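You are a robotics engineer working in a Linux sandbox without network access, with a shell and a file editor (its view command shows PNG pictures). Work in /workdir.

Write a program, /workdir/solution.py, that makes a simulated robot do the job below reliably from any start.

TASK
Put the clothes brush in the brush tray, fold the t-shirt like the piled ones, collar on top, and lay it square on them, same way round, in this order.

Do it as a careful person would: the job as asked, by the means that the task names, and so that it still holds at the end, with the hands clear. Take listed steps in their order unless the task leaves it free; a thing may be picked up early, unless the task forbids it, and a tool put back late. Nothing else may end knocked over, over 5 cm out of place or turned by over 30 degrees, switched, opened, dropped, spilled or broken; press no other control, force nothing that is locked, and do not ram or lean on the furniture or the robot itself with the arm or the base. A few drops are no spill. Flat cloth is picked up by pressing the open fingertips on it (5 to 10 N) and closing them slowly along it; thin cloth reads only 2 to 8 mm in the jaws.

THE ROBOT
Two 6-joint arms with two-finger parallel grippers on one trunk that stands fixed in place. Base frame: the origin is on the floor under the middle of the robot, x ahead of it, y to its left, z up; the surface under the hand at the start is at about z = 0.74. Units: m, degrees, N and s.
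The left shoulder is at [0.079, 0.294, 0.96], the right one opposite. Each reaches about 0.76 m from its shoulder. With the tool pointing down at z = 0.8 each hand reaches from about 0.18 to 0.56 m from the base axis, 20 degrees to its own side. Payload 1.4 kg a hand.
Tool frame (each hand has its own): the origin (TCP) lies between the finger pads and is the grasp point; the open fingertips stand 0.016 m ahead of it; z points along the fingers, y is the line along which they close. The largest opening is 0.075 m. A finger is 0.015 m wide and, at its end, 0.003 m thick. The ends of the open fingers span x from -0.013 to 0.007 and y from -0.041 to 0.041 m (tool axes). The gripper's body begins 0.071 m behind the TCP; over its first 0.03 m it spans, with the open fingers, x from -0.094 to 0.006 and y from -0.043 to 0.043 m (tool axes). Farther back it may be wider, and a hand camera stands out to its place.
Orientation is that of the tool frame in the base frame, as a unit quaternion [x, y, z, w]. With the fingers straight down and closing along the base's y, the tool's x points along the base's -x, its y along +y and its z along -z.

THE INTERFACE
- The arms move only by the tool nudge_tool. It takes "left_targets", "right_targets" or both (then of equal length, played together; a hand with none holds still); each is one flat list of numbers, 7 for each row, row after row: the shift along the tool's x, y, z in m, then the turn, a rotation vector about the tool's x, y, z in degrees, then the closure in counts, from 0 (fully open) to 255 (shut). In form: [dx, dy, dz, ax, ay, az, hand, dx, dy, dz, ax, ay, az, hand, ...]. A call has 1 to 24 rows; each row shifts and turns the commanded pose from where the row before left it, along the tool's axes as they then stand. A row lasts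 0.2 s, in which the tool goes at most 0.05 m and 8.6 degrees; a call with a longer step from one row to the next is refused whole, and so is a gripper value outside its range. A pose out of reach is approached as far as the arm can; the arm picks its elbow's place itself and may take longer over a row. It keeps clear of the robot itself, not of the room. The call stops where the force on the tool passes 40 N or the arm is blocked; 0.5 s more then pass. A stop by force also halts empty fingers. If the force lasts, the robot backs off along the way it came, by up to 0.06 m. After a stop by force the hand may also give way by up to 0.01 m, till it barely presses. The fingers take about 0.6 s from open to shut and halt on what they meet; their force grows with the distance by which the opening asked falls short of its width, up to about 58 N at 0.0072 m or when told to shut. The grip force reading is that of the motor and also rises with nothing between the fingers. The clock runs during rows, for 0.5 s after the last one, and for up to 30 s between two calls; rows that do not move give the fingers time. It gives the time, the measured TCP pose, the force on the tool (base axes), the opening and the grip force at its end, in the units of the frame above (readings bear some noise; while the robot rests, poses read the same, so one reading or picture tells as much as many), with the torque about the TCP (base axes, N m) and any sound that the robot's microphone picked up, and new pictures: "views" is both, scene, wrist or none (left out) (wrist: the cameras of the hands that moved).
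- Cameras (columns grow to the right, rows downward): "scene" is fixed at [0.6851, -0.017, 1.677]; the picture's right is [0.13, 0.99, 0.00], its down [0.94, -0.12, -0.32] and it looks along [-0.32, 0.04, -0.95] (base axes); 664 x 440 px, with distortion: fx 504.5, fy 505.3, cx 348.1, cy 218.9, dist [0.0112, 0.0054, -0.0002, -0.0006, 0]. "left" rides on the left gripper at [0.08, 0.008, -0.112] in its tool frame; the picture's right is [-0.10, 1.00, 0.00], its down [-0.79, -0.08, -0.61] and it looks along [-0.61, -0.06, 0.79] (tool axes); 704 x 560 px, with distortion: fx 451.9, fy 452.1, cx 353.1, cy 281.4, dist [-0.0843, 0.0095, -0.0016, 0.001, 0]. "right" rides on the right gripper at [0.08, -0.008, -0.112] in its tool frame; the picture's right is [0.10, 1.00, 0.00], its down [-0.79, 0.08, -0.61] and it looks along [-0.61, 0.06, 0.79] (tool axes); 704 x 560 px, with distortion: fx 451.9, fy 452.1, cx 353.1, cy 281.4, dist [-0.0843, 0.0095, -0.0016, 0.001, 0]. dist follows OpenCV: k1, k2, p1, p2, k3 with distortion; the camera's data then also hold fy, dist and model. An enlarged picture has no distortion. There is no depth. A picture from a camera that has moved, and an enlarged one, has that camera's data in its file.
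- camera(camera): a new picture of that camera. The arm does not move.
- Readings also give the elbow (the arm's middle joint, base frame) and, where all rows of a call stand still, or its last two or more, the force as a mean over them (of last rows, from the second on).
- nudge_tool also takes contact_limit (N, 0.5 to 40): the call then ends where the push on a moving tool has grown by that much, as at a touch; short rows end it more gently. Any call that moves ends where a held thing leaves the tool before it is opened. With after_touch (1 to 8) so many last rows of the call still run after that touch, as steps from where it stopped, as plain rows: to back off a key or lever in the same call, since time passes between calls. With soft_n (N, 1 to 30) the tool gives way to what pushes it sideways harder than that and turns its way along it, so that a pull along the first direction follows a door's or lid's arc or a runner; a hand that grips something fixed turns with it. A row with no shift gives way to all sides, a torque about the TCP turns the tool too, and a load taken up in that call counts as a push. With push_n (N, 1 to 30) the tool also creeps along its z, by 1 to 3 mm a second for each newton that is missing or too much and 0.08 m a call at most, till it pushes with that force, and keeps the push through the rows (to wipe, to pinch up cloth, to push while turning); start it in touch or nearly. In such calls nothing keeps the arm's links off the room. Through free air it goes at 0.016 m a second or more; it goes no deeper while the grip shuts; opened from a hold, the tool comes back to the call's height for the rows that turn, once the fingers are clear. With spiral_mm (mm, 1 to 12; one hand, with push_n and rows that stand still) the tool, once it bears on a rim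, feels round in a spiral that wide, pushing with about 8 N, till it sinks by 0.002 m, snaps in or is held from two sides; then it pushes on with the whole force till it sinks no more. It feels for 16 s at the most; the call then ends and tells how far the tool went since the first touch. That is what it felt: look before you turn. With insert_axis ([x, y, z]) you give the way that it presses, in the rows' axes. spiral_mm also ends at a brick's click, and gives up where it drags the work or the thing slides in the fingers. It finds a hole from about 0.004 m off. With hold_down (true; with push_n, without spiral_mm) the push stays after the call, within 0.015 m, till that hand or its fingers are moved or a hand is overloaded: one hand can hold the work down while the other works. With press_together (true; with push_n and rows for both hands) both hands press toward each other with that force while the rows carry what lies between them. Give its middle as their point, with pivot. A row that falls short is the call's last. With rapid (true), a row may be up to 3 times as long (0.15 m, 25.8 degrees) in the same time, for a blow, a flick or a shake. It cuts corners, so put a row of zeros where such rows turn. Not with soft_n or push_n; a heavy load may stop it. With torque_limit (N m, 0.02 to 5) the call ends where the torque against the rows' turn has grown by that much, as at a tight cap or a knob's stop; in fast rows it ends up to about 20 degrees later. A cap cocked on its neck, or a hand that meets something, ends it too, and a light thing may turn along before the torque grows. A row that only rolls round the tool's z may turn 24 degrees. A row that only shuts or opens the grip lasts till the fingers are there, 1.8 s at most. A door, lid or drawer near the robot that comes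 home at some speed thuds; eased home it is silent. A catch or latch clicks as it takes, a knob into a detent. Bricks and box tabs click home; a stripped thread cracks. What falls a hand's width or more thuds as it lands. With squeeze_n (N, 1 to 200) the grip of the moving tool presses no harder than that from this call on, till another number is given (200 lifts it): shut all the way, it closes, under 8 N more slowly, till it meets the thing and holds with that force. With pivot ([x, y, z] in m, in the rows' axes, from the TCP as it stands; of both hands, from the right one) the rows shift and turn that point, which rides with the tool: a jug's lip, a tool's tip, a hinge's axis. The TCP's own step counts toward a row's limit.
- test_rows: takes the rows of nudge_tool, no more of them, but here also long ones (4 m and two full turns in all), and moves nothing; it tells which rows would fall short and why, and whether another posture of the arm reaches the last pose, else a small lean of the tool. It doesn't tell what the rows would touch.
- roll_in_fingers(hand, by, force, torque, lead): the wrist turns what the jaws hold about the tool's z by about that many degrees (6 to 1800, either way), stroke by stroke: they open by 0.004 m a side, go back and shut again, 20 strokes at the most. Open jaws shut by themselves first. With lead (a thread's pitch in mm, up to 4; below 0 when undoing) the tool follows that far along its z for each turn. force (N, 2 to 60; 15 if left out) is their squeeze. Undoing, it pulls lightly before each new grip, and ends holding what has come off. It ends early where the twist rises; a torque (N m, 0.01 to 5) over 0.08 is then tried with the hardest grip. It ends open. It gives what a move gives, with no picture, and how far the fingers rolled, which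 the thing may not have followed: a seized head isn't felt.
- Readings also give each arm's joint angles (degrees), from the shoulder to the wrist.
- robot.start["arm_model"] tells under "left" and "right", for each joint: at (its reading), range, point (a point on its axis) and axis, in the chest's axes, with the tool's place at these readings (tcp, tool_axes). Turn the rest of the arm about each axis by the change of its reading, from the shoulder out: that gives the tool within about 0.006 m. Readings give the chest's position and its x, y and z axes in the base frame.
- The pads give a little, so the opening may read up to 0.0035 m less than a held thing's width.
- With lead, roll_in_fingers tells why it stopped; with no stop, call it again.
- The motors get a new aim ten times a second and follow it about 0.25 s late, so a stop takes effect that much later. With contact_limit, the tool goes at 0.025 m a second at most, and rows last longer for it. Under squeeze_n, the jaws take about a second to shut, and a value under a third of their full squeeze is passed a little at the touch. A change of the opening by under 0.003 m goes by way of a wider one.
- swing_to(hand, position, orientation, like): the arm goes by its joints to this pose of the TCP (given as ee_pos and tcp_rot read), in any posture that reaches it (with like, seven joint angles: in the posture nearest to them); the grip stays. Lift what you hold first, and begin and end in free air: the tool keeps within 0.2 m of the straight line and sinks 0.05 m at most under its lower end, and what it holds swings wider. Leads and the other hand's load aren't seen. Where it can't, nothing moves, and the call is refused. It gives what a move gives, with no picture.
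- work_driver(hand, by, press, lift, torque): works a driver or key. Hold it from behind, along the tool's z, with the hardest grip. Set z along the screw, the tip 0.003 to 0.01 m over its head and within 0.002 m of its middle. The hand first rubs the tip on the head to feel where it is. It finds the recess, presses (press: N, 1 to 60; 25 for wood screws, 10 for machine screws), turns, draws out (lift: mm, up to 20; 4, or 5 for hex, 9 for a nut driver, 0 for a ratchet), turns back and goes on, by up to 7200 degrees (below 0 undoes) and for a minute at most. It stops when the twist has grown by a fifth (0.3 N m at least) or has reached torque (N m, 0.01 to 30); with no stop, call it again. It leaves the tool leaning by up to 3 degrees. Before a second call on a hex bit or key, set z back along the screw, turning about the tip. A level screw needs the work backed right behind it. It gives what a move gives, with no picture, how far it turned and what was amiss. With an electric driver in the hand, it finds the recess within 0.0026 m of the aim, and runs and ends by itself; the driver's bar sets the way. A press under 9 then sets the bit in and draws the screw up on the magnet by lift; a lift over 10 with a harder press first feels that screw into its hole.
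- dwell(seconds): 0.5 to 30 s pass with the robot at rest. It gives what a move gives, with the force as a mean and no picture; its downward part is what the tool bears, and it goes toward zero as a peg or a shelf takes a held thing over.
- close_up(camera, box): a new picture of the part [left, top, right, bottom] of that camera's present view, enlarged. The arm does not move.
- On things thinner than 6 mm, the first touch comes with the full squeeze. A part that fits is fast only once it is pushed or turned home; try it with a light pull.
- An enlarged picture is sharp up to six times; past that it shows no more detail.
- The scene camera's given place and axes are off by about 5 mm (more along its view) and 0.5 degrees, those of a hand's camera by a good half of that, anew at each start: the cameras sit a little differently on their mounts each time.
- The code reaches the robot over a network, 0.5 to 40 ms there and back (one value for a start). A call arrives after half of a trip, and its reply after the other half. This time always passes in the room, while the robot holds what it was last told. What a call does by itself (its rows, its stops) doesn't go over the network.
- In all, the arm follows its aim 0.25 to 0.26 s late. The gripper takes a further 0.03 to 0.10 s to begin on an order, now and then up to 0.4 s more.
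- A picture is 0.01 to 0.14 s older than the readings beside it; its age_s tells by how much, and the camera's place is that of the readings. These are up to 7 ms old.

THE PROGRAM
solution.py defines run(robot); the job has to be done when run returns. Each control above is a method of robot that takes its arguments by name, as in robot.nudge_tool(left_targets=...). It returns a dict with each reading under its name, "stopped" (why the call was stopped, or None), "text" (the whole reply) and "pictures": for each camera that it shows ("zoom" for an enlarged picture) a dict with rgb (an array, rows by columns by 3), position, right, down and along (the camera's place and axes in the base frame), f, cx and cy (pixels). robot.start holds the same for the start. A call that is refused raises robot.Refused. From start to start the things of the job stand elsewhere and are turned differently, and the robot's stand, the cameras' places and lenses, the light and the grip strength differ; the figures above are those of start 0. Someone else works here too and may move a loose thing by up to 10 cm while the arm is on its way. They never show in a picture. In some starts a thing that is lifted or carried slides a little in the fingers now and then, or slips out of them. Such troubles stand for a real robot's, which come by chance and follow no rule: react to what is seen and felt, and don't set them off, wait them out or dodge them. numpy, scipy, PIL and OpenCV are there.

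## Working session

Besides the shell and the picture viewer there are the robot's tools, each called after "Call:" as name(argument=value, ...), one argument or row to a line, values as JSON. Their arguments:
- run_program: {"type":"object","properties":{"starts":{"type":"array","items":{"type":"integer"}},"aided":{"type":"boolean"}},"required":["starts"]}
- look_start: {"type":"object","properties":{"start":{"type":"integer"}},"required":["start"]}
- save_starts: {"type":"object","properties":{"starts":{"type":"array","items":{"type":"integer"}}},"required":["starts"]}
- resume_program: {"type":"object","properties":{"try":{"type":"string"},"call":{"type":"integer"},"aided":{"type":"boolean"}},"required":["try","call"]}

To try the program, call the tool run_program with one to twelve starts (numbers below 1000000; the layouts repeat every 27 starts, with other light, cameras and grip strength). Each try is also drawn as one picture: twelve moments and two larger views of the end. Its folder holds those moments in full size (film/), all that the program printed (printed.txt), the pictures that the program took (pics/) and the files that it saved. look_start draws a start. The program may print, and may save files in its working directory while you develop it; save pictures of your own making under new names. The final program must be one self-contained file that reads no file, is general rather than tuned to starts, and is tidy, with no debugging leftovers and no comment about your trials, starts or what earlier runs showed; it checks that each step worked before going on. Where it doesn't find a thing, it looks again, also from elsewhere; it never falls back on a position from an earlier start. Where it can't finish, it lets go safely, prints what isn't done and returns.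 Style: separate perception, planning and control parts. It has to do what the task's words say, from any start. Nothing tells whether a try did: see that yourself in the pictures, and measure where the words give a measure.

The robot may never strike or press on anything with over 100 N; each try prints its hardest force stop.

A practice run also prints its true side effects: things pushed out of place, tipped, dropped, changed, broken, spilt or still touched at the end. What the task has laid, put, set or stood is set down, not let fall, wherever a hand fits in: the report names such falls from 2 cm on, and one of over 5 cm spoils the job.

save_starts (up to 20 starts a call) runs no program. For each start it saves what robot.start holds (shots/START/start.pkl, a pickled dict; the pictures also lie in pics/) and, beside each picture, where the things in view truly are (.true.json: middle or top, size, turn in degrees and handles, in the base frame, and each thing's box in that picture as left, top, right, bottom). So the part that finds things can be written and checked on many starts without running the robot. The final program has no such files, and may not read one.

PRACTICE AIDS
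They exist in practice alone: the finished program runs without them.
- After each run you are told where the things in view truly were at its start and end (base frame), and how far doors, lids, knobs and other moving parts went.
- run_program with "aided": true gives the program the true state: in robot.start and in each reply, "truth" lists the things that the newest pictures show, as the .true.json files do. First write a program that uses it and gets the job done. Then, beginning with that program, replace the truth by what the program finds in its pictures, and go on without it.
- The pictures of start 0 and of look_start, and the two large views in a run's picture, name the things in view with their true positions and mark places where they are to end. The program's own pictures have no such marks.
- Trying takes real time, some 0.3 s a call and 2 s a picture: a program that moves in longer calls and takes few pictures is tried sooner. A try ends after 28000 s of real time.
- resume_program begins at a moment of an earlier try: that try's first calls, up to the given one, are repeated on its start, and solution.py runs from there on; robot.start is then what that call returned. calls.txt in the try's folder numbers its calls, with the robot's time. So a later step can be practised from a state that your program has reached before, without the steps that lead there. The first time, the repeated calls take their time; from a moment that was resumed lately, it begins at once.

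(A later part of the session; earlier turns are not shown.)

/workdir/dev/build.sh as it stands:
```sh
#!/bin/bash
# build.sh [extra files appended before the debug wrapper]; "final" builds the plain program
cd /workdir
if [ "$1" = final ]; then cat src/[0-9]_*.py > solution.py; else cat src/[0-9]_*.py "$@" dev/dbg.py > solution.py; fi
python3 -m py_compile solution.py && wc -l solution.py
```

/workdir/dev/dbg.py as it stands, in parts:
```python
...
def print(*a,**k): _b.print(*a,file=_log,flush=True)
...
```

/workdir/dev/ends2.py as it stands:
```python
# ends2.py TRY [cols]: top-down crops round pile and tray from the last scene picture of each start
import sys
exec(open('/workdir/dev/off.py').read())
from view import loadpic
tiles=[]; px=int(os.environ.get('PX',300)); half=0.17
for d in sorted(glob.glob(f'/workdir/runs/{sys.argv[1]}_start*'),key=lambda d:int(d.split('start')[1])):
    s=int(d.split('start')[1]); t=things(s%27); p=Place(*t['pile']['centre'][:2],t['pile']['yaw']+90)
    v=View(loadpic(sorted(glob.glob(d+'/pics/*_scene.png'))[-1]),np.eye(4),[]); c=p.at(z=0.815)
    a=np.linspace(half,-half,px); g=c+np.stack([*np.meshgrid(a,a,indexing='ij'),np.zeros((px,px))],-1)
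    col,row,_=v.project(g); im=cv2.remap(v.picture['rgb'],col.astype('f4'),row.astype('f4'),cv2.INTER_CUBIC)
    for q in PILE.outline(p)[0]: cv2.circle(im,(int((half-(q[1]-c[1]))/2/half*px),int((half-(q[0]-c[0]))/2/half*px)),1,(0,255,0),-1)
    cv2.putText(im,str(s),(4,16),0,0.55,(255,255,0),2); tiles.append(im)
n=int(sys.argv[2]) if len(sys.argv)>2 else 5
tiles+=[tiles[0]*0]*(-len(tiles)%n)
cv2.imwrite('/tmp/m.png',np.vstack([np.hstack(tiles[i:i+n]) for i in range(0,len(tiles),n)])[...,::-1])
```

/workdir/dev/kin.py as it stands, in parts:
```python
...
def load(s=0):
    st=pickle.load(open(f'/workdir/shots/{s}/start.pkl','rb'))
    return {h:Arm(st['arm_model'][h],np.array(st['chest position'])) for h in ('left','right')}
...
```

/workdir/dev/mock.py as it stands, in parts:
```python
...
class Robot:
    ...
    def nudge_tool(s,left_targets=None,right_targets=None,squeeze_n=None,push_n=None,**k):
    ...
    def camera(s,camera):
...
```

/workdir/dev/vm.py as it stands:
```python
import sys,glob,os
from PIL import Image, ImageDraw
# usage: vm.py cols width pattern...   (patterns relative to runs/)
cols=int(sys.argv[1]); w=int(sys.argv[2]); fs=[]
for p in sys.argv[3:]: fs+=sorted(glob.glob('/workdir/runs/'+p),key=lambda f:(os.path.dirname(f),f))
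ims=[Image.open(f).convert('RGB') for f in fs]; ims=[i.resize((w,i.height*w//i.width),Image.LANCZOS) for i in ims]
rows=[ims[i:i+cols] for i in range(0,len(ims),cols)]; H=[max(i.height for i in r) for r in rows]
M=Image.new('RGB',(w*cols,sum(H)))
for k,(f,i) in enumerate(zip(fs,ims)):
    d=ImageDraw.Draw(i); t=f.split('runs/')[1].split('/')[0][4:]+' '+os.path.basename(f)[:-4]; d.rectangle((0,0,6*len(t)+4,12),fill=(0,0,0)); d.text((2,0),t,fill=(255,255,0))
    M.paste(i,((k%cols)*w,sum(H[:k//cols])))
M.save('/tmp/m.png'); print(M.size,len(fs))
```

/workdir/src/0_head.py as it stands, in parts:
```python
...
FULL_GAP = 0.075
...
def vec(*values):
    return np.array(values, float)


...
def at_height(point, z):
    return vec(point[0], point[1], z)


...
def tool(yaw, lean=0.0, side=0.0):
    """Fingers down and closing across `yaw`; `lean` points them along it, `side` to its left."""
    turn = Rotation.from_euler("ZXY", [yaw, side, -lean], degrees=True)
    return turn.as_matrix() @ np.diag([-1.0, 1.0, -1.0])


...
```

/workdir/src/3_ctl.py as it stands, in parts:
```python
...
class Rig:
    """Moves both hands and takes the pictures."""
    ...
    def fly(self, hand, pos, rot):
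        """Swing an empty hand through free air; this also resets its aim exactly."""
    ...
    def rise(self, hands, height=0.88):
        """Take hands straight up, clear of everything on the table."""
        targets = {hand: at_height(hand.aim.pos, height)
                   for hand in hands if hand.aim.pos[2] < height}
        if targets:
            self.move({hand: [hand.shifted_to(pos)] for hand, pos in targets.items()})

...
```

View /tmp/m.png

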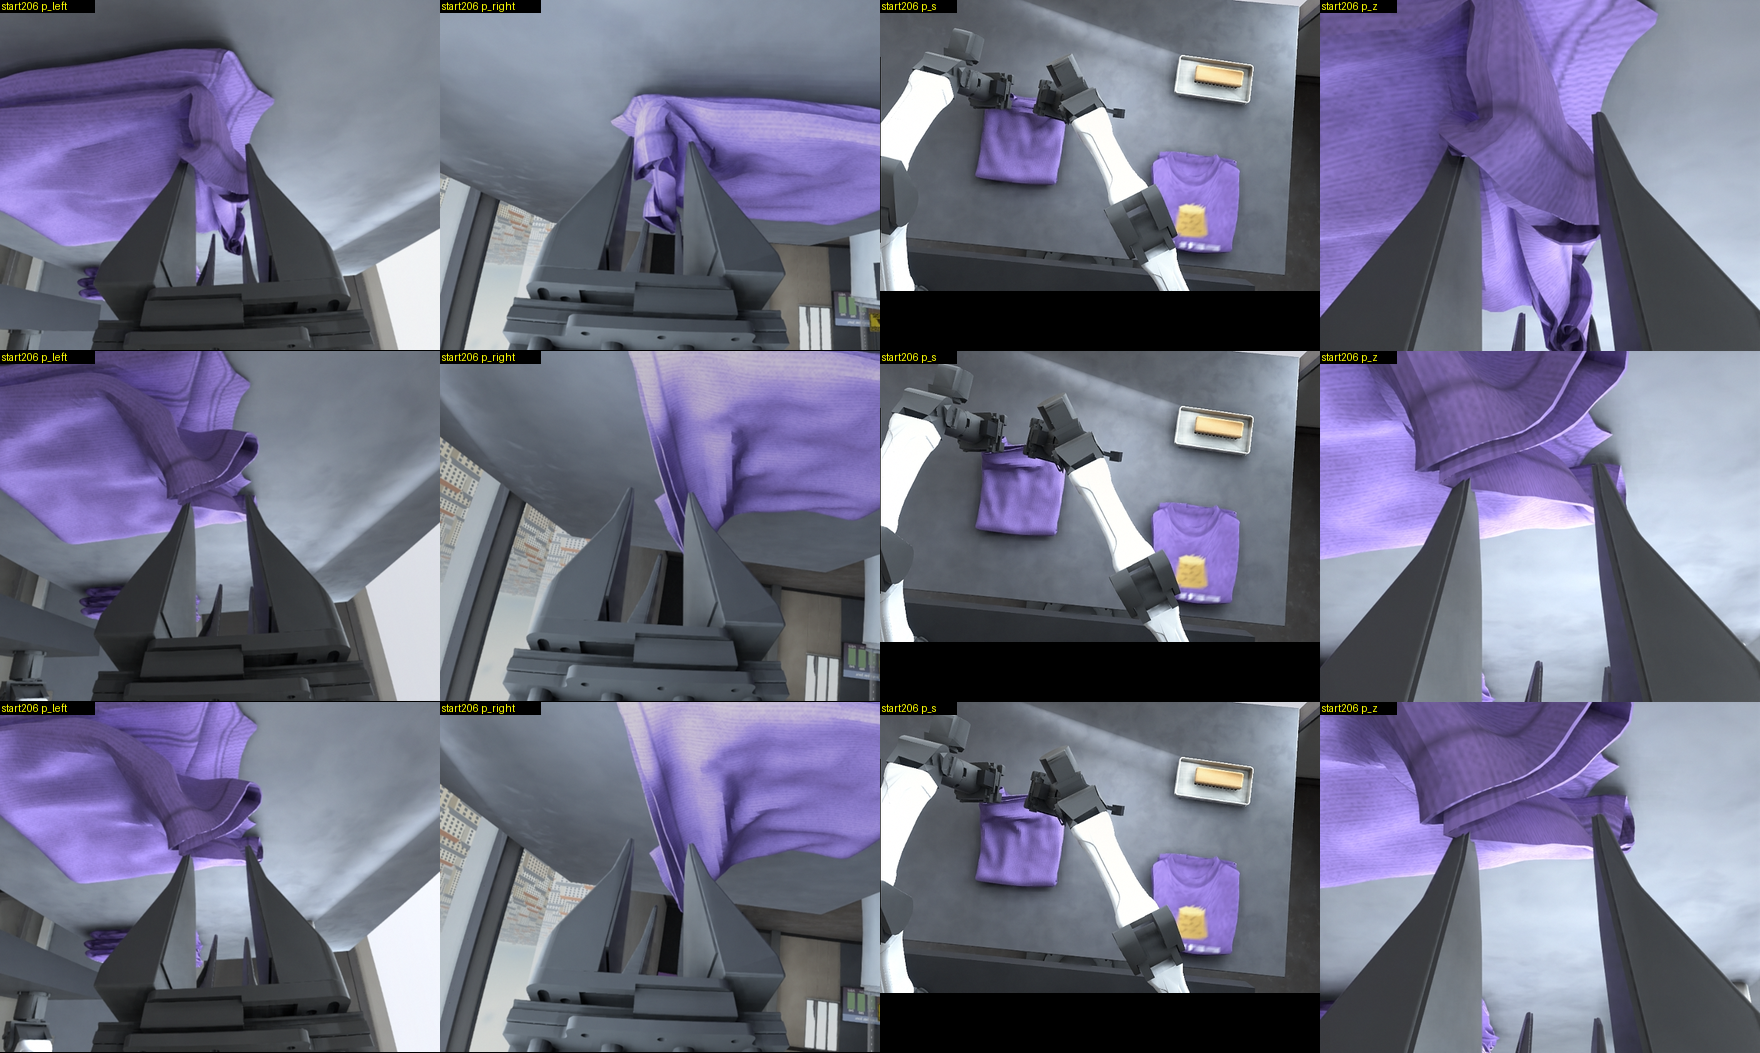

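```bash
cd /workdir; cat > /tmp/x_free.py <<'E'

def experiment(robot):
    r=robot.r; st={'s':robot.start}
    def row(way,gap,turn=(0,0,0)):
        R=Rotation.from_quat(st['s']['left_tcp_rot']).as_matrix()
        return [*map(float,R.T@vec(*way)),*map(float,turn),round(255*(1-gap/FULL_GAP))]
    def go(tag,rows,**k):
        st['s']=s=r.nudge_tool(left_targets=[v for x in rows for v in x],**k)
        c=r.camera(camera='left'); cv2.imwrite(f'p_{len(st):02d}_{tag}.png',c['pictures']['left']['rgb'][...,::-1]); st[tag+str(len(st))]=1
        t=[t for t in c.get('truth') or [] if t['name']=='purple t-shirt']
        print(tag,s['stopped'],s['left_ee_pos'],s['left_finger_gap'],t and t[0].get('corners'))
    z=(0,0,0)
    go('wide',[row(z,0.075)]*2)
    go('shut',[row(z,0.0)]*3)
    go('open',[row(z,0.028)]*3)
    go('roll',[row(z,0.028,(0,0,22))]*2+[row(z,0.028,(0,0,-22))]*4+[row(z,0.028,(0,0,22))]*2)
    go('shake',[row((0,0,-0.04),0.028),row((0,0,0.04),0.028)]*3,rapid=True)
    go('shakex',[row((0.03,0,0),0.028),row((-0.03,0,0),0.028)]*3,rapid=True)
    go('down',[row((0,0,-0.03),0.028)]*3)
    go('press',[row(z,0.028)]*8,push_n=6)
    go('up',[row((0,0,0.035),0.028)]*3)
E
dev/build.sh /tmp/x_free.py
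```

```text
1425 solution.py
```

Call:
resume_program(
  try="065_start206",
  call=108,
  aided=true,
)

```text
start 206: the program ran to its end; ended at 137 s after 18 calls; force stops 0; side effects: vt tee is still touched; picture: runs/070_start206/film.png
truly, at the start (base frame, m): clothes brush middle [0.47, 0.04, 0.761], turned -25.0 degrees; brush tray top [0.644, -0.334, 0.744], turned -93.0 degrees; purple t-shirt middle [0.469, 0.14, 0.742], its own corners (two of the hem, then the upper outer ends) [[0.209, -0.042, 0.742], [0.209, 0.322, 0.743], [0.596, 0.415, 0.743], [0.596, -0.135, 0.743]], the middle of its top edge [0.693, 0.14, 0.742], 100% lying open; folded purple t-shirt middle [0.331, -0.301, 0.792], turned -89.0 degrees; folded purple t-shirt middle [0.332, -0.299, 0.771], turned -88.0 degrees; folded purple t-shirt middle [0.335, -0.307, 0.75], turned -90.0 degrees
truly, at the end (base frame, m): clothes brush middle [0.65, -0.343, 0.761], turned -93.0 degrees; brush tray top [0.644, -0.334, 0.744], turned -93.0 degrees; purple t-shirt middle [0.442, 0.138, 0.756], its own corners (two of the hem, then the upper outer ends) [[0.571, 0.052, 0.757], [0.565, 0.211, 0.773], [0.47, 0.091, 0.749], [0.461, 0.184, 0.753]], the middle of its top edge [0.554, 0.139, 0.742], 27% lying open; folded purple t-shirt middle [0.331, -0.301, 0.792], turned -89.0 degrees; brush tray middle [0.644, -0.334, 0.752], turned -93.0 degrees; folded purple t-shirt middle [0.332, -0.299, 0.771], turned -88.0 degrees; folded purple t-shirt middle [0.335, -0.307, 0.75], turned -90.0 degrees
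```

```bash
cd /workdir; dev/build.sh final; d=$(ls -d runs/*_start206 | tail -1); cat $d/log.txt; python3 dev/vm.py 5 350 "$(basename $d)/p_*"
```

```text
1292 solution.py
wide None [0.5364, 0.203, 0.8655] 0.075 [[0.543, 0.24, 0.751], [0.339, 0.238, 0.764], [0.342, 0.038, 0.765], [0.578, 0.042, 0.758]]
shut None [0.5374, 0.2029, 0.8667] 0.0017 [[0.543, 0.241, 0.751], [0.339, 0.238, 0.764], [0.342, 0.038, 0.765], [0.578, 0.035, 0.751]]
open None [0.5374, 0.2029, 0.8669] 0.0284 [[0.543, 0.24, 0.751], [0.339, 0.238, 0.764], [0.342, 0.038, 0.765], [0.578, 0.036, 0.752]]
roll None [0.5345, 0.2023, 0.8646] 0.0284 [[0.543, 0.241, 0.751], [0.339, 0.238, 0.764], [0.342, 0.038, 0.765], [0.578, 0.037, 0.752]]
shake None [0.5411, 0.2024, 0.8652] 0.0284 [[0.543, 0.241, 0.751], [0.339, 0.238, 0.764], [0.342, 0.038, 0.765], [0.579, 0.036, 0.751]]
shakex None [0.5336, 0.2032, 0.8644] 0.0284 [[0.543, 0.24, 0.751], [0.341, 0.238, 0.765], [0.343, 0.038, 0.765], [0.579, 0.038, 0.753]]
down None [0.5352, 0.2032, 0.7788] 0.0284 [[0.551, 0.236, 0.759], [0.342, 0.238, 0.765], [0.343, 0.038, 0.765], [0.578, 0.034, 0.75]]
press None [0.5393, 0.1985, 0.7685] 0.0285 [[0.557, 0.234, 0.757], [0.342, 0.238, 0.766], [0.343, 0.039, 0.766], [0.578, 0.034, 0.749]]
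up None [0.5441, 0.1954, 0.8653] 0.0287 [[0.543, 0.241, 0.746], [0.342, 0.238, 0.765], [0.343, 0.038, 0.765], [0.579, 0.035, 0.75]]
(1750, 556) 9
```

View /tmp/m.png

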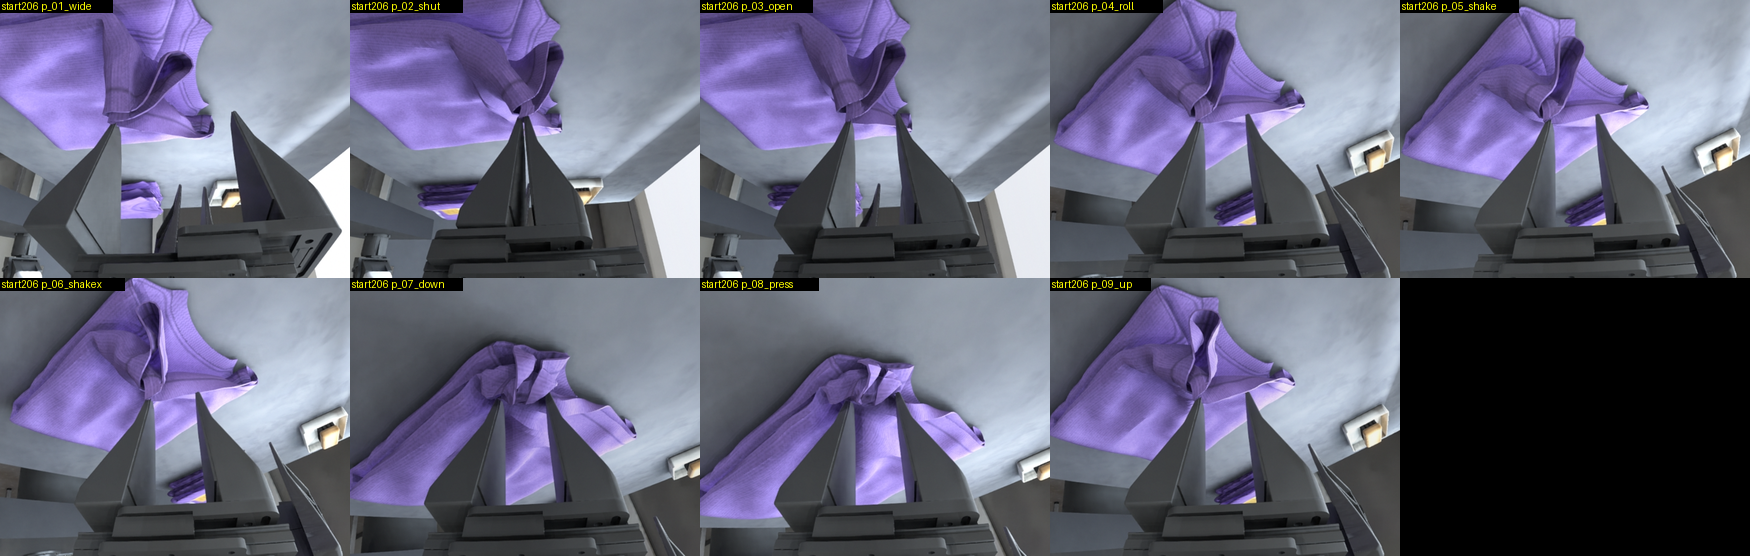

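```bash
cd /workdir; cat > /tmp/x_free2.py <<'E'

def experiment(robot):
    r=robot.r; st={'s':robot.start}
    def row(h,way,gap,turn=(0,0,0)):
        R=Rotation.from_quat(st['s'][h+'_tcp_rot']).as_matrix()
        return [*map(float,R.T@vec(*way)),*map(float,turn),round(255*(1-gap/FULL_GAP))]
    def go(h,tag,rows,**k):
        st['s']=s=r.nudge_tool(**{h+'_targets':[v for x in rows for v in x]},**k)
        c=r.camera(camera='left'); cv2.imwrite(f'p_{len(st):02d}_{tag}.png',c['pictures']['left']['rgb'][...,::-1]); st[tag+str(len(st))]=1
        t=[t for t in c.get('truth') or [] if t['name']=='purple t-shirt']
        print(tag,s['stopped'],s['left_ee_pos'],s['left_contact_force'],s['right_ee_pos'],s['right_contact_force'],t and t[0].get('corners'))
    z=(0,0,0)
    go('right','down',[row('right',(-0.008,0.006,-0.028),0.028)]*3)
    R=Rotation.from_quat(st['s']['right_tcp_rot']).as_matrix()
    go('right','press',[row('right',z,0.028)]*10,push_n=15,hold_down=True,insert_axis=(-R[2]).tolist())
    for i in range(6): go('left','pull',[row('left',(0,0.012,0.012),0.028)])
    c=r.camera(camera='scene'); cv2.imwrite('p_99.png',c['pictures']['scene']['rgb'][...,::-1])
E
dev/build.sh /tmp/x_free2.py
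```

```text
1421 solution.py
```

Call:
resume_program(
  try="065_start206",
  call=108,
  aided=true,
)

```text
start 206: the program ran to its end; ended at 132 s after 17 calls; force stops 0; side effects: vt tee is still touched; picture: runs/071_start206/film.png
truly, at the start (base frame, m): clothes brush middle [0.47, 0.04, 0.761], turned -25.0 degrees; brush tray top [0.644, -0.334, 0.744], turned -93.0 degrees; purple t-shirt middle [0.469, 0.14, 0.742], its own corners (two of the hem, then the upper outer ends) [[0.209, -0.042, 0.742], [0.209, 0.322, 0.743], [0.596, 0.415, 0.743], [0.596, -0.135, 0.743]], the middle of its top edge [0.693, 0.14, 0.742], 100% lying open; folded purple t-shirt middle [0.331, -0.301, 0.792], turned -89.0 degrees; folded purple t-shirt middle [0.332, -0.299, 0.771], turned -88.0 degrees; folded purple t-shirt middle [0.335, -0.307, 0.75], turned -90.0 degrees
truly, at the end (base frame, m): clothes brush middle [0.65, -0.343, 0.761], turned -93.0 degrees; brush tray top [0.644, -0.334, 0.744], turned -93.0 degrees; purple t-shirt middle [0.456, 0.16, 0.767], its own corners (two of the hem, then the upper outer ends) [[0.583, 0.13, 0.762], [0.539, 0.29, 0.874], [0.489, 0.117, 0.749], [0.464, 0.203, 0.754]], the middle of its top edge [0.563, 0.176, 0.742], 25% lying open; brush tray middle [0.644, -0.334, 0.752], turned -93.0 degrees; folded purple t-shirt middle [0.331, -0.301, 0.792], turned -89.0 degrees; folded purple t-shirt middle [0.332, -0.299, 0.771], turned -88.0 degrees; folded purple t-shirt middle [0.335, -0.307, 0.75], turned -90.0 degrees
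```

```bash
cd /workdir; dev/build.sh final; d=$(ls -d runs/*_start206 | tail -1); cat $d/log.txt; python3 dev/vm.py 5 350 "$(basename $d)/p_*"
```

```text
1292 solution.py
down None [0.5388, 0.2032, 0.8654] [-0.5, -0.4, -2.4] [0.5112, 0.0629, 0.778] [0.7, -0.7, 1.7] [[0.543, 0.24, 0.751], [0.339, 0.238, 0.764], [0.344, 0.038, 0.766], [0.579, 0.038, 0.752]]
press None [0.5389, 0.2033, 0.8657] [-0.1, -0.4, -1.7] [0.5238, 0.077, 0.7598] [-4.1, -3.0, 14.9] [[0.541, 0.254, 0.751], [0.337, 0.234, 0.765], [0.363, 0.036, 0.767], [0.589, 0.053, 0.754]]
pull None [0.539, 0.2159, 0.8757] [1.3, -1.1, -2.4] [0.5247, 0.0775, 0.7593] [-3.9, -3.8, 15.0] [[0.541, 0.255, 0.751], [0.336, 0.234, 0.765], [0.365, 0.036, 0.767], [0.59, 0.055, 0.755]]
pull None [0.5394, 0.2286, 0.8868] [0.5, -1.4, -2.7] [0.5256, 0.0794, 0.7592] [-5.0, -3.9, 14.8] [[0.54, 0.257, 0.751], [0.334, 0.233, 0.764], [0.366, 0.036, 0.768], [0.593, 0.065, 0.745]]
pull None [0.5401, 0.2368, 0.8995] [-0.8, -1.3, -2.8] [0.5266, 0.0806, 0.7595] [-3.3, -2.1, 13.0] [[0.54, 0.258, 0.75], [0.336, 0.233, 0.765], [0.368, 0.037, 0.769], [0.595, 0.073, 0.746]]
pull None [0.541, 0.2461, 0.916] [-7.4, -2.2, -3.4] [0.5291, 0.0835, 0.7594] [-2.8, -1.8, 12.9] [[0.558, 0.259, 0.849], [0.341, 0.235, 0.744], [0.372, 0.036, 0.751], [0.597, 0.08, 0.752]]
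pull None [0.5395, 0.255, 0.9272] [-8.8, -4.0, -5.4] [0.5313, 0.0878, 0.7589] [-3.1, -1.1, 11.7] [[0.555, 0.278, 0.857], [0.341, 0.235, 0.745], [0.377, 0.038, 0.752], [0.601, 0.089, 0.753]]
pull None [0.5408, 0.2646, 0.939] [-7.8, -5.8, -6.7] [0.5332, 0.0925, 0.7589] [-3.3, 0.0, 13.1] [[0.552, 0.287, 0.873], [0.343, 0.237, 0.752], [0.382, 0.042, 0.757], [0.604, 0.096, 0.748]]
(1750, 556) 9
```

View /tmp/m.png

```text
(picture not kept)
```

```bash
cd /workdir; dev/build.sh final; cmp solution.py /tmp/solution_065.py && echo same; for d in runs/065_*; do echo "$d: $(cat $d/printed.txt)"; done; PX=380 python3 dev/ends2.py 065 6; V=1 python3 dev/over.py 065
```

```text
1292 solution.py
same
runs/065_start201: 
runs/065_start202: 
runs/065_start203: 
runs/065_start204: 
runs/065_start205: 
runs/065_start206: Not done: folding the t-shirt, laying it square on the pile (the hem did not stay on the collar).
runs/065_start207: 
runs/065_start208: 
runs/065_start209: 
runs/065_start210: 
runs/065_start211: 
runs/065_start220: 
201 far 143 near 114 left 112 right 103 width 216 at fold 193 at collar 216
202 far 131 near 128 left 112 right 124 width 237 at fold 198 at collar 237
203 far 133 near 123 left 125 right 101 width 226 at fold 207 at collar 225
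204 far 135 near 122 left 138 right 107 width 246 at fold 219 at collar 243
206 far 111 near 120 left 112 right  96 width 209 at fold 189 at collar 207
207 far 135 near 129 left 114 right 116 width 231 at fold 207 at collar 231
208 far 133 near 123 left 109 right 115 width 225 at fold 201 at collar 225
209 far 138 near 117 left 114 right 129 width 244 at fold 210 at collar 234
210 far 139 near 129 left 120 right 111 width 232 at fold 213 at collar 231
065 9 mean far 133 near 123 left 117 right 112 width 229 at fold 204 at collar 228
065 9 max  far 143 near 129 left 138 right 129 width 246 at fold 219 at collar 243
```

```bash
cd /workdir; cat dev/ends2.py | head -30; ls -lt /tmp/*.png | head -3
```

```text
# ends2.py TRY [cols]: top-down crops round pile and tray from the last scene picture of each start
import sys
exec(open('/workdir/dev/off.py').read())
from view import loadpic
tiles=[]; px=int(os.environ.get('PX',300)); half=0.17
for d in sorted(glob.glob(f'/workdir/runs/{sys.argv[1]}_start*'),key=lambda d:int(d.split('start')[1])):
    s=int(d.split('start')[1]); t=things(s%27); p=Place(*t['pile']['centre'][:2],t['pile']['yaw']+90)
    v=View(loadpic(sorted(glob.glob(d+'/pics/*_scene.png'))[-1]),np.eye(4),[]); c=p.at(z=0.815)
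    a=np.linspace(half,-half,px); g=c+np.stack([*np.meshgrid(a,a,indexing='ij'),np.zeros((px,px))],-1)
    col,row,_=v.project(g); im=cv2.remap(v.picture['rgb'],col.astype('f4'),row.astype('f4'),cv2.INTER_CUBIC)
    for q in PILE.outline(p)[0]: cv2.circle(im,(int((half-(q[1]-c[1]))/2/half*px),int((half-(q[0]-c[0]))/2/half*px)),1,(0,255,0),-1)
    cv2.putText(im,str(s),(4,16),0,0.55,(255,255,0),2); tiles.append(im)
n=int(sys.argv[2]) if len(sys.argv)>2 else 5
tiles+=[tiles[0]*0]*(-len(tiles)%n)
cv2.imwrite('/tmp/m.png',np.vstack([np.hstack(tiles[i:i+n]) for i in range(0,len(tiles),n)])[...,::-1])
-rw-r--r-- 1 agent agent 1808509 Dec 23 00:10 /tmp/m.png
-rw-r--r-- 1 agent agent 2197852 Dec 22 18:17 /tmp/m1.png
-rw-r--r-- 1 agent agent 1948949 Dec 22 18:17 /tmp/m2.png
```

View /tmp/m.png

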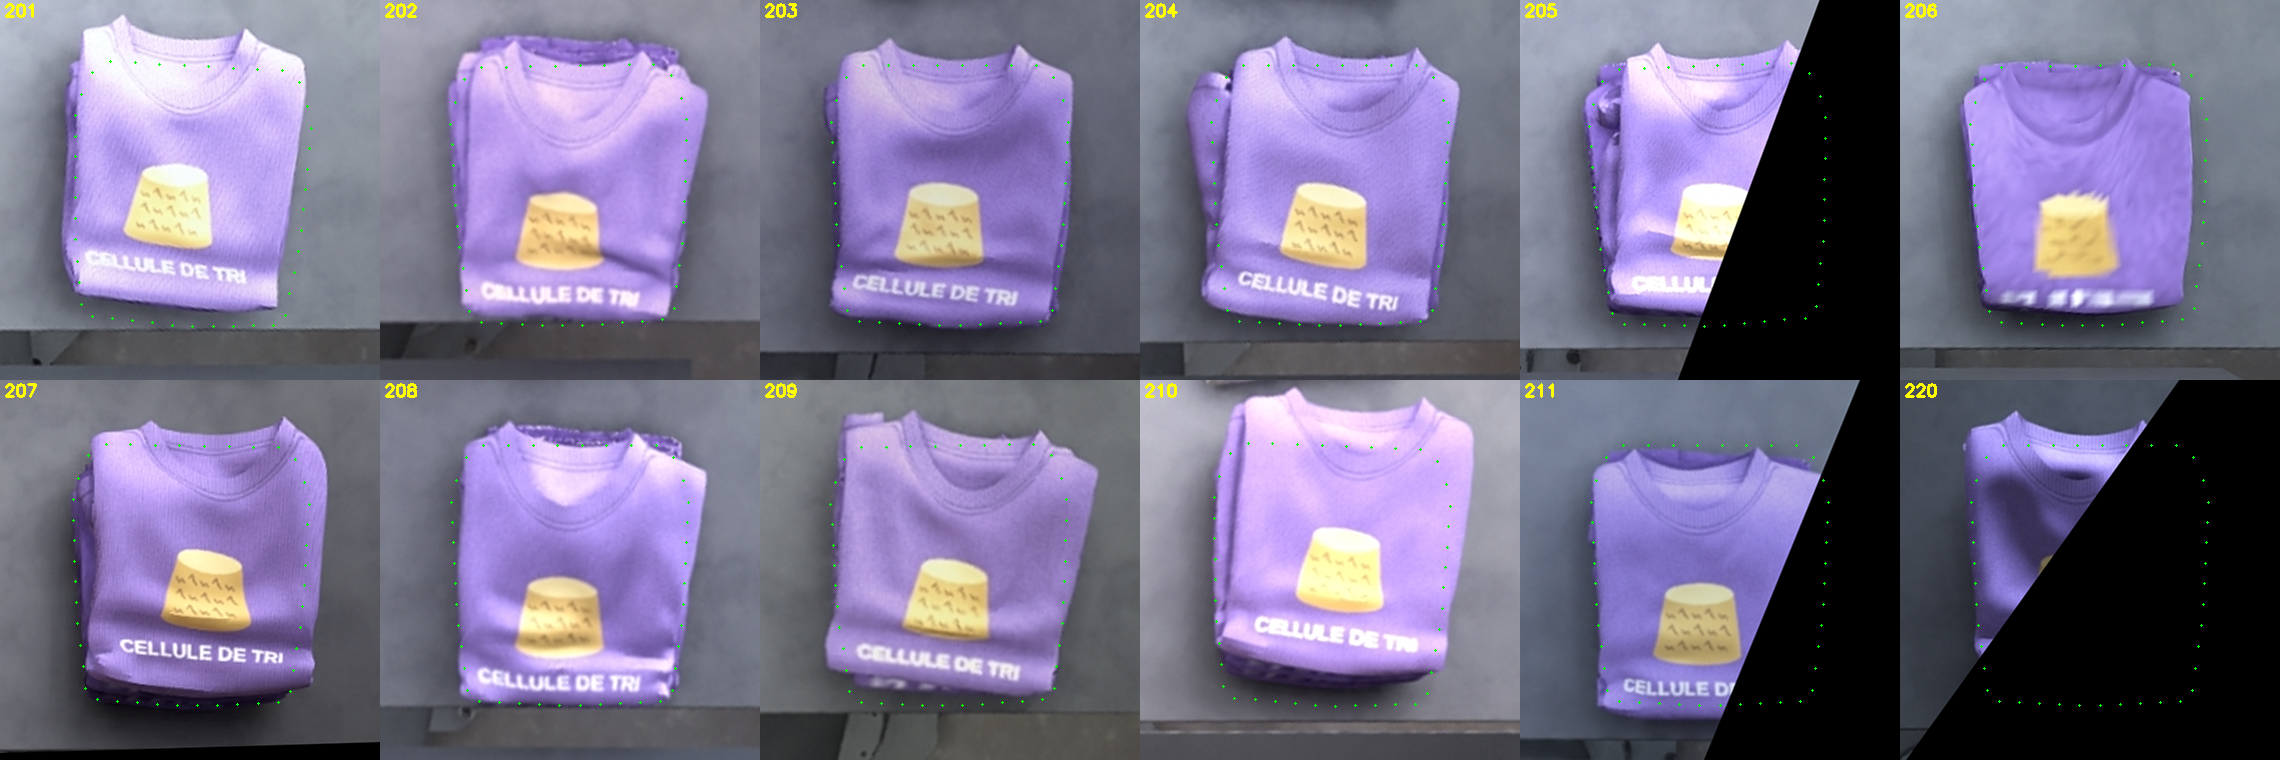

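```bash
cd /workdir; ls runs/065_start205/film; python3 - <<'E'
import cv2,numpy as np
ims=[cv2.imread(f'runs/065_start{s}/film.png') for s in (205,211,220)]
print(ims[0].shape)
h=ims[0].shape[0]
out=np.vstack([cv2.resize(i[int(h*0.56):],None,fx=0.8,fy=0.8,interpolation=cv2.INTER_AREA) for i in ims]); print(out.shape)
cv2.imwrite('/tmp/m.png',out)
E
```

```text
00_0s.png
01_15s.png
02_21s.png
03_37s.png
04_53s.png
05_66s.png
06_80s.png
07_103s.png
08_129s.png
09_146s.png
10_165s.png
11_185s.png
(1000, 1280, 3)
(1056, 1024, 3)
```

View /tmp/m.png

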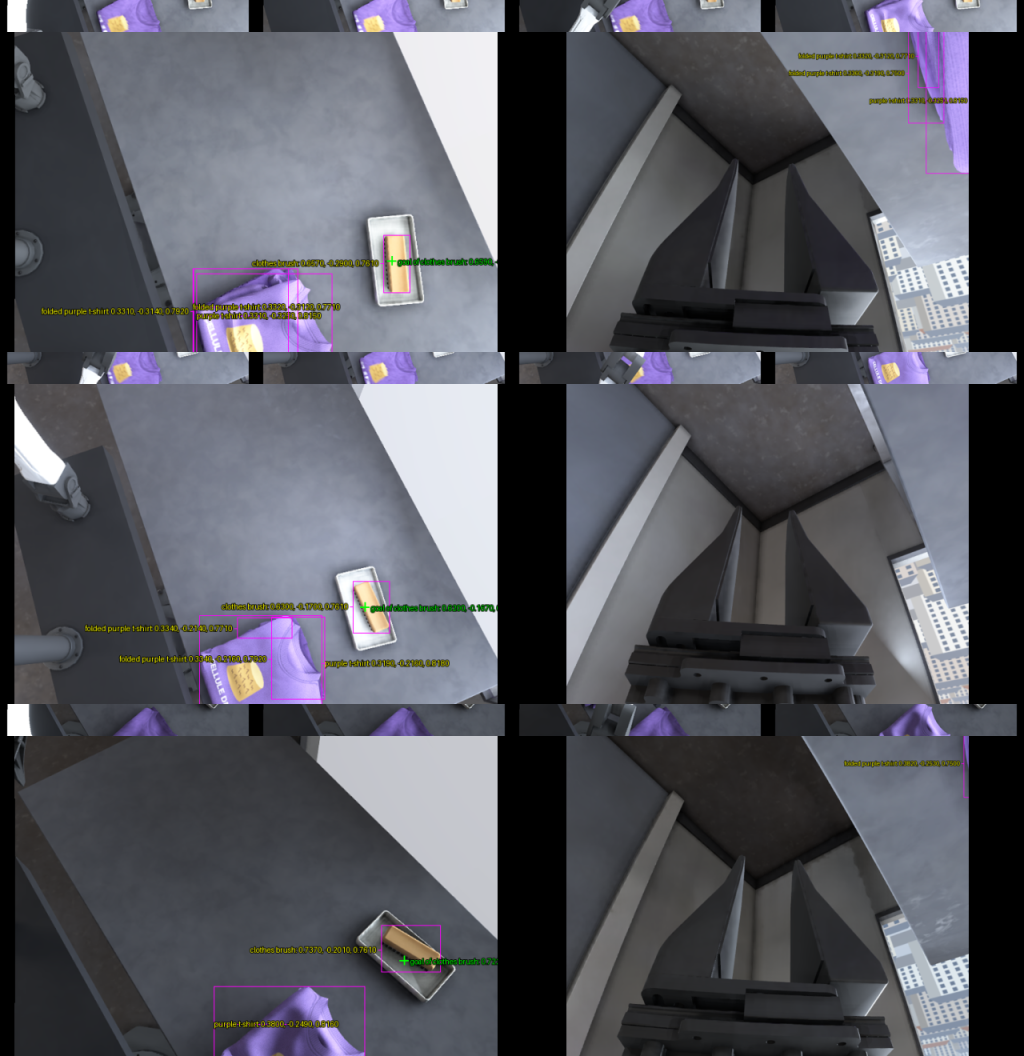

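```bash
cd /workdir; tail -2 runs/065_start220/calls.txt runs/065_start205/calls.txt 2>/dev/null || (tail -n 2 runs/065_start220/calls.txt; tail -n 2 runs/065_start205/calls.txt); python3 - <<'E'
import pickle,glob
print(glob.glob('/workdir/shots/4/*')[:5])
E
cat > /tmp/x_end.py <<'E'

def experiment(robot):
    import pickle
    s0=pickle.load(open('/workdir/shots/4/start.pkl','rb'))
    robot.start=dict(robot.start); robot.start.setdefault('arm_model',s0['arm_model']); robot.start.setdefault('chest position',[0,0,0.9599])
    for h in('left','right'):
        for k,v in (('_ee_pos',[0.24,0.54 if h=='left' else -0.54,0.95]),('_tcp_rot',[0,1,0,0]),('_finger_gap',0.03),('_elbow',[0,0.4 if h=='left' else -0.4,1.2])): robot.start.setdefault(h+k,v)
    rig=Rig(robot)
    t=[t for t in robot.r.camera(camera='scene')['truth'] if t['name']=='purple t-shirt'][0]; print(t)
    c=vec(*t['centre'])
    for i,(off,yaw,lean,z) in enumerate((((0.05,0),0,-5,1.02),((0,-0.2),90,20,0.9),((0,0.17),-90,20,0.92))):
        rig.rise([rig.right],1.0)
        rig.fly(rig.right,at_height(c+vec(*off,0),1.0),tool(yaw,lean))
        rig.fly(rig.right,at_height(c+vec(*off,0),z),tool(yaw,lean))
        cv2.imwrite(f'p_{i}.png',robot.r.camera(camera='right')['pictures']['right']['rgb'][...,::-1])
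E
dev/build.sh /tmp/x_end.py
```

```text
139 173.2 s swing_to
140 173.3 s camera
143 185.2 s swing_to
144 185.2 s camera
['/workdir/shots/4/start.pkl', '/workdir/shots/4/pics']
1419 solution.py
```

Call:
resume_program(
  try="065_start220",
  call=139,
  aided=true,
)

```text
start 220: the program ran to its end; ended at 182 s after 12 calls; force stops 0; side effects: none; picture: runs/072_start220/film.png
truly, at the start (base frame, m): clothes brush middle [0.52, 0.09, 0.761], turned -25.0 degrees; brush tray top [0.721, -0.203, 0.744], turned -82.0 degrees; purple t-shirt middle [0.519, 0.19, 0.742], its own corners (two of the hem, then the upper outer ends) [[0.259, 0.008, 0.742], [0.259, 0.372, 0.743], [0.646, 0.465, 0.743], [0.646, -0.085, 0.743]], the middle of its top edge [0.743, 0.19, 0.742], 100% lying open; folded purple t-shirt middle [0.378, -0.247, 0.792], turned -90.0 degrees; folded purple t-shirt middle [0.378, -0.246, 0.771], turned -88.0 degrees; folded purple t-shirt middle [0.382, -0.253, 0.75], turned -91.0 degrees
truly, at the end (base frame, m): clothes brush middle [0.737, -0.201, 0.761], turned -71.0 degrees; brush tray top [0.722, -0.204, 0.744], turned -82.0 degrees; purple t-shirt middle [0.379, -0.25, 0.816], its own corners (two of the hem, then the upper outer ends) [[0.502, -0.203, 0.806], [0.484, -0.348, 0.81], [0.438, -0.224, 0.822], [0.415, -0.307, 0.824]], the middle of its top edge [0.494, -0.244, 0.805], 27% lying open; folded purple t-shirt middle [0.378, -0.247, 0.792], turned -90.0 degrees; folded purple t-shirt middle [0.378, -0.246, 0.771], turned -88.0 degrees; folded purple t-shirt middle [0.382, -0.253, 0.75], turned -91.0 degrees; brush tray middle [0.722, -0.204, 0.752], turned -82.0 degrees
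```

Call:
resume_program(
  try="065_start205",
  call=143,
  aided=true,
)

```text
start 205: the program ran to its end; ended at 195 s after 12 calls; force stops 0; side effects: none; picture: runs/073_start205/film.png
truly, at the start (base frame, m): clothes brush middle [0.47, 0.037, 0.761], turned -14.0 degrees; brush tray top [0.659, -0.282, 0.744], turned -106.0 degrees; purple t-shirt middle [0.469, 0.14, 0.742], its own corners (two of the hem, then the upper outer ends) [[0.209, -0.042, 0.742], [0.209, 0.322, 0.743], [0.596, 0.415, 0.743], [0.596, -0.135, 0.743]], the middle of its top edge [0.693, 0.14, 0.742], 100% lying open; folded purple t-shirt middle [0.331, -0.314, 0.792], turned -88.0 degrees; folded purple t-shirt middle [0.332, -0.312, 0.771], turned -87.0 degrees; folded purple t-shirt middle [0.336, -0.319, 0.75], turned -90.0 degrees
truly, at the end (base frame, m): clothes brush middle [0.657, -0.29, 0.761], turned -108.0 degrees; brush tray top [0.659, -0.282, 0.744], turned -106.0 degrees; purple t-shirt middle [0.331, -0.325, 0.815], its own corners (two of the hem, then the upper outer ends) [[0.427, -0.244, 0.815], [0.45, -0.406, 0.814], [0.377, -0.282, 0.823], [0.369, -0.381, 0.815]], the middle of its top edge [0.446, -0.327, 0.81], 26% lying open; folded purple t-shirt middle [0.331, -0.314, 0.792], turned -88.0 degrees; folded purple t-shirt middle [0.332, -0.312, 0.771], turned -87.0 degrees; folded purple t-shirt middle [0.336, -0.319, 0.75], turned -90.0 degrees; brush tray middle [0.659, -0.282, 0.752], turned -106.0 degrees
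```

```bash
cd /workdir; dev/build.sh final; a=$(basename $(ls -d runs/*_start220 | tail -1)); b=$(basename $(ls -d runs/*_start205 | tail -1)); grep -v '^ ' runs/$a/log.txt | head -5 | cut -c1-600; python3 dev/vm.py 3 560 "$a/p_*" "$b/p_*"
```

```text
1292 solution.py
{'name': 'purple t-shirt', 'centre': [0.379, -0.25, 0.816], 'corners': [[0.282, -0.149, 0.816], [0.27, -0.334, 0.826], [0.476, -0.365, 0.826], [0.497, -0.149, 0.819]], 'top_z': 0.835, 'own_corners': [[0.502, -0.203, 0.806], [0.484, -0.348, 0.81], [0.438, -0.224, 0.822], [0.415, -0.307, 0.824]], 'lies_open': 0.27, 'neck': [0.494, -0.244, 0.805]}
[1] nudge <rise<experiment t=173.7 real=2 
[2] swing <fly<experiment t=175.1 real=3 
[3] swing <fly<experiment t=175.9 real=4 
[4] swing <fly<experiment t=177.4 real=6 
(1680, 890) 6
```

View /tmp/m.png

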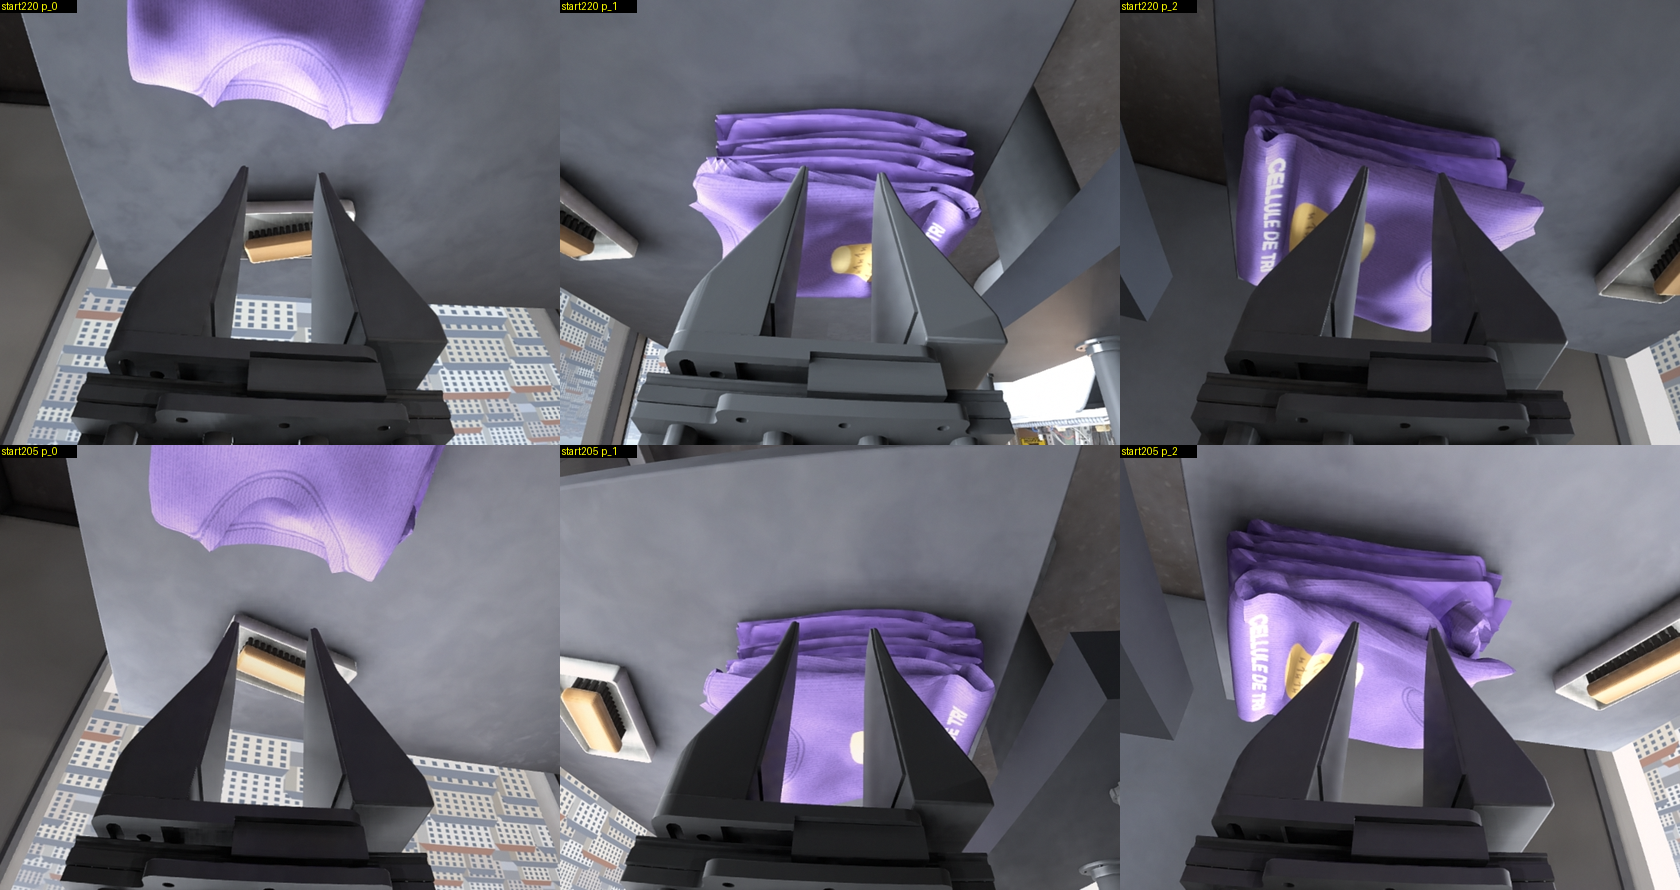

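```bash
cd /workdir; dev/build.sh final; cmp solution.py /tmp/solution_065.py && echo same
```

```text
1292 solution.py
same
```

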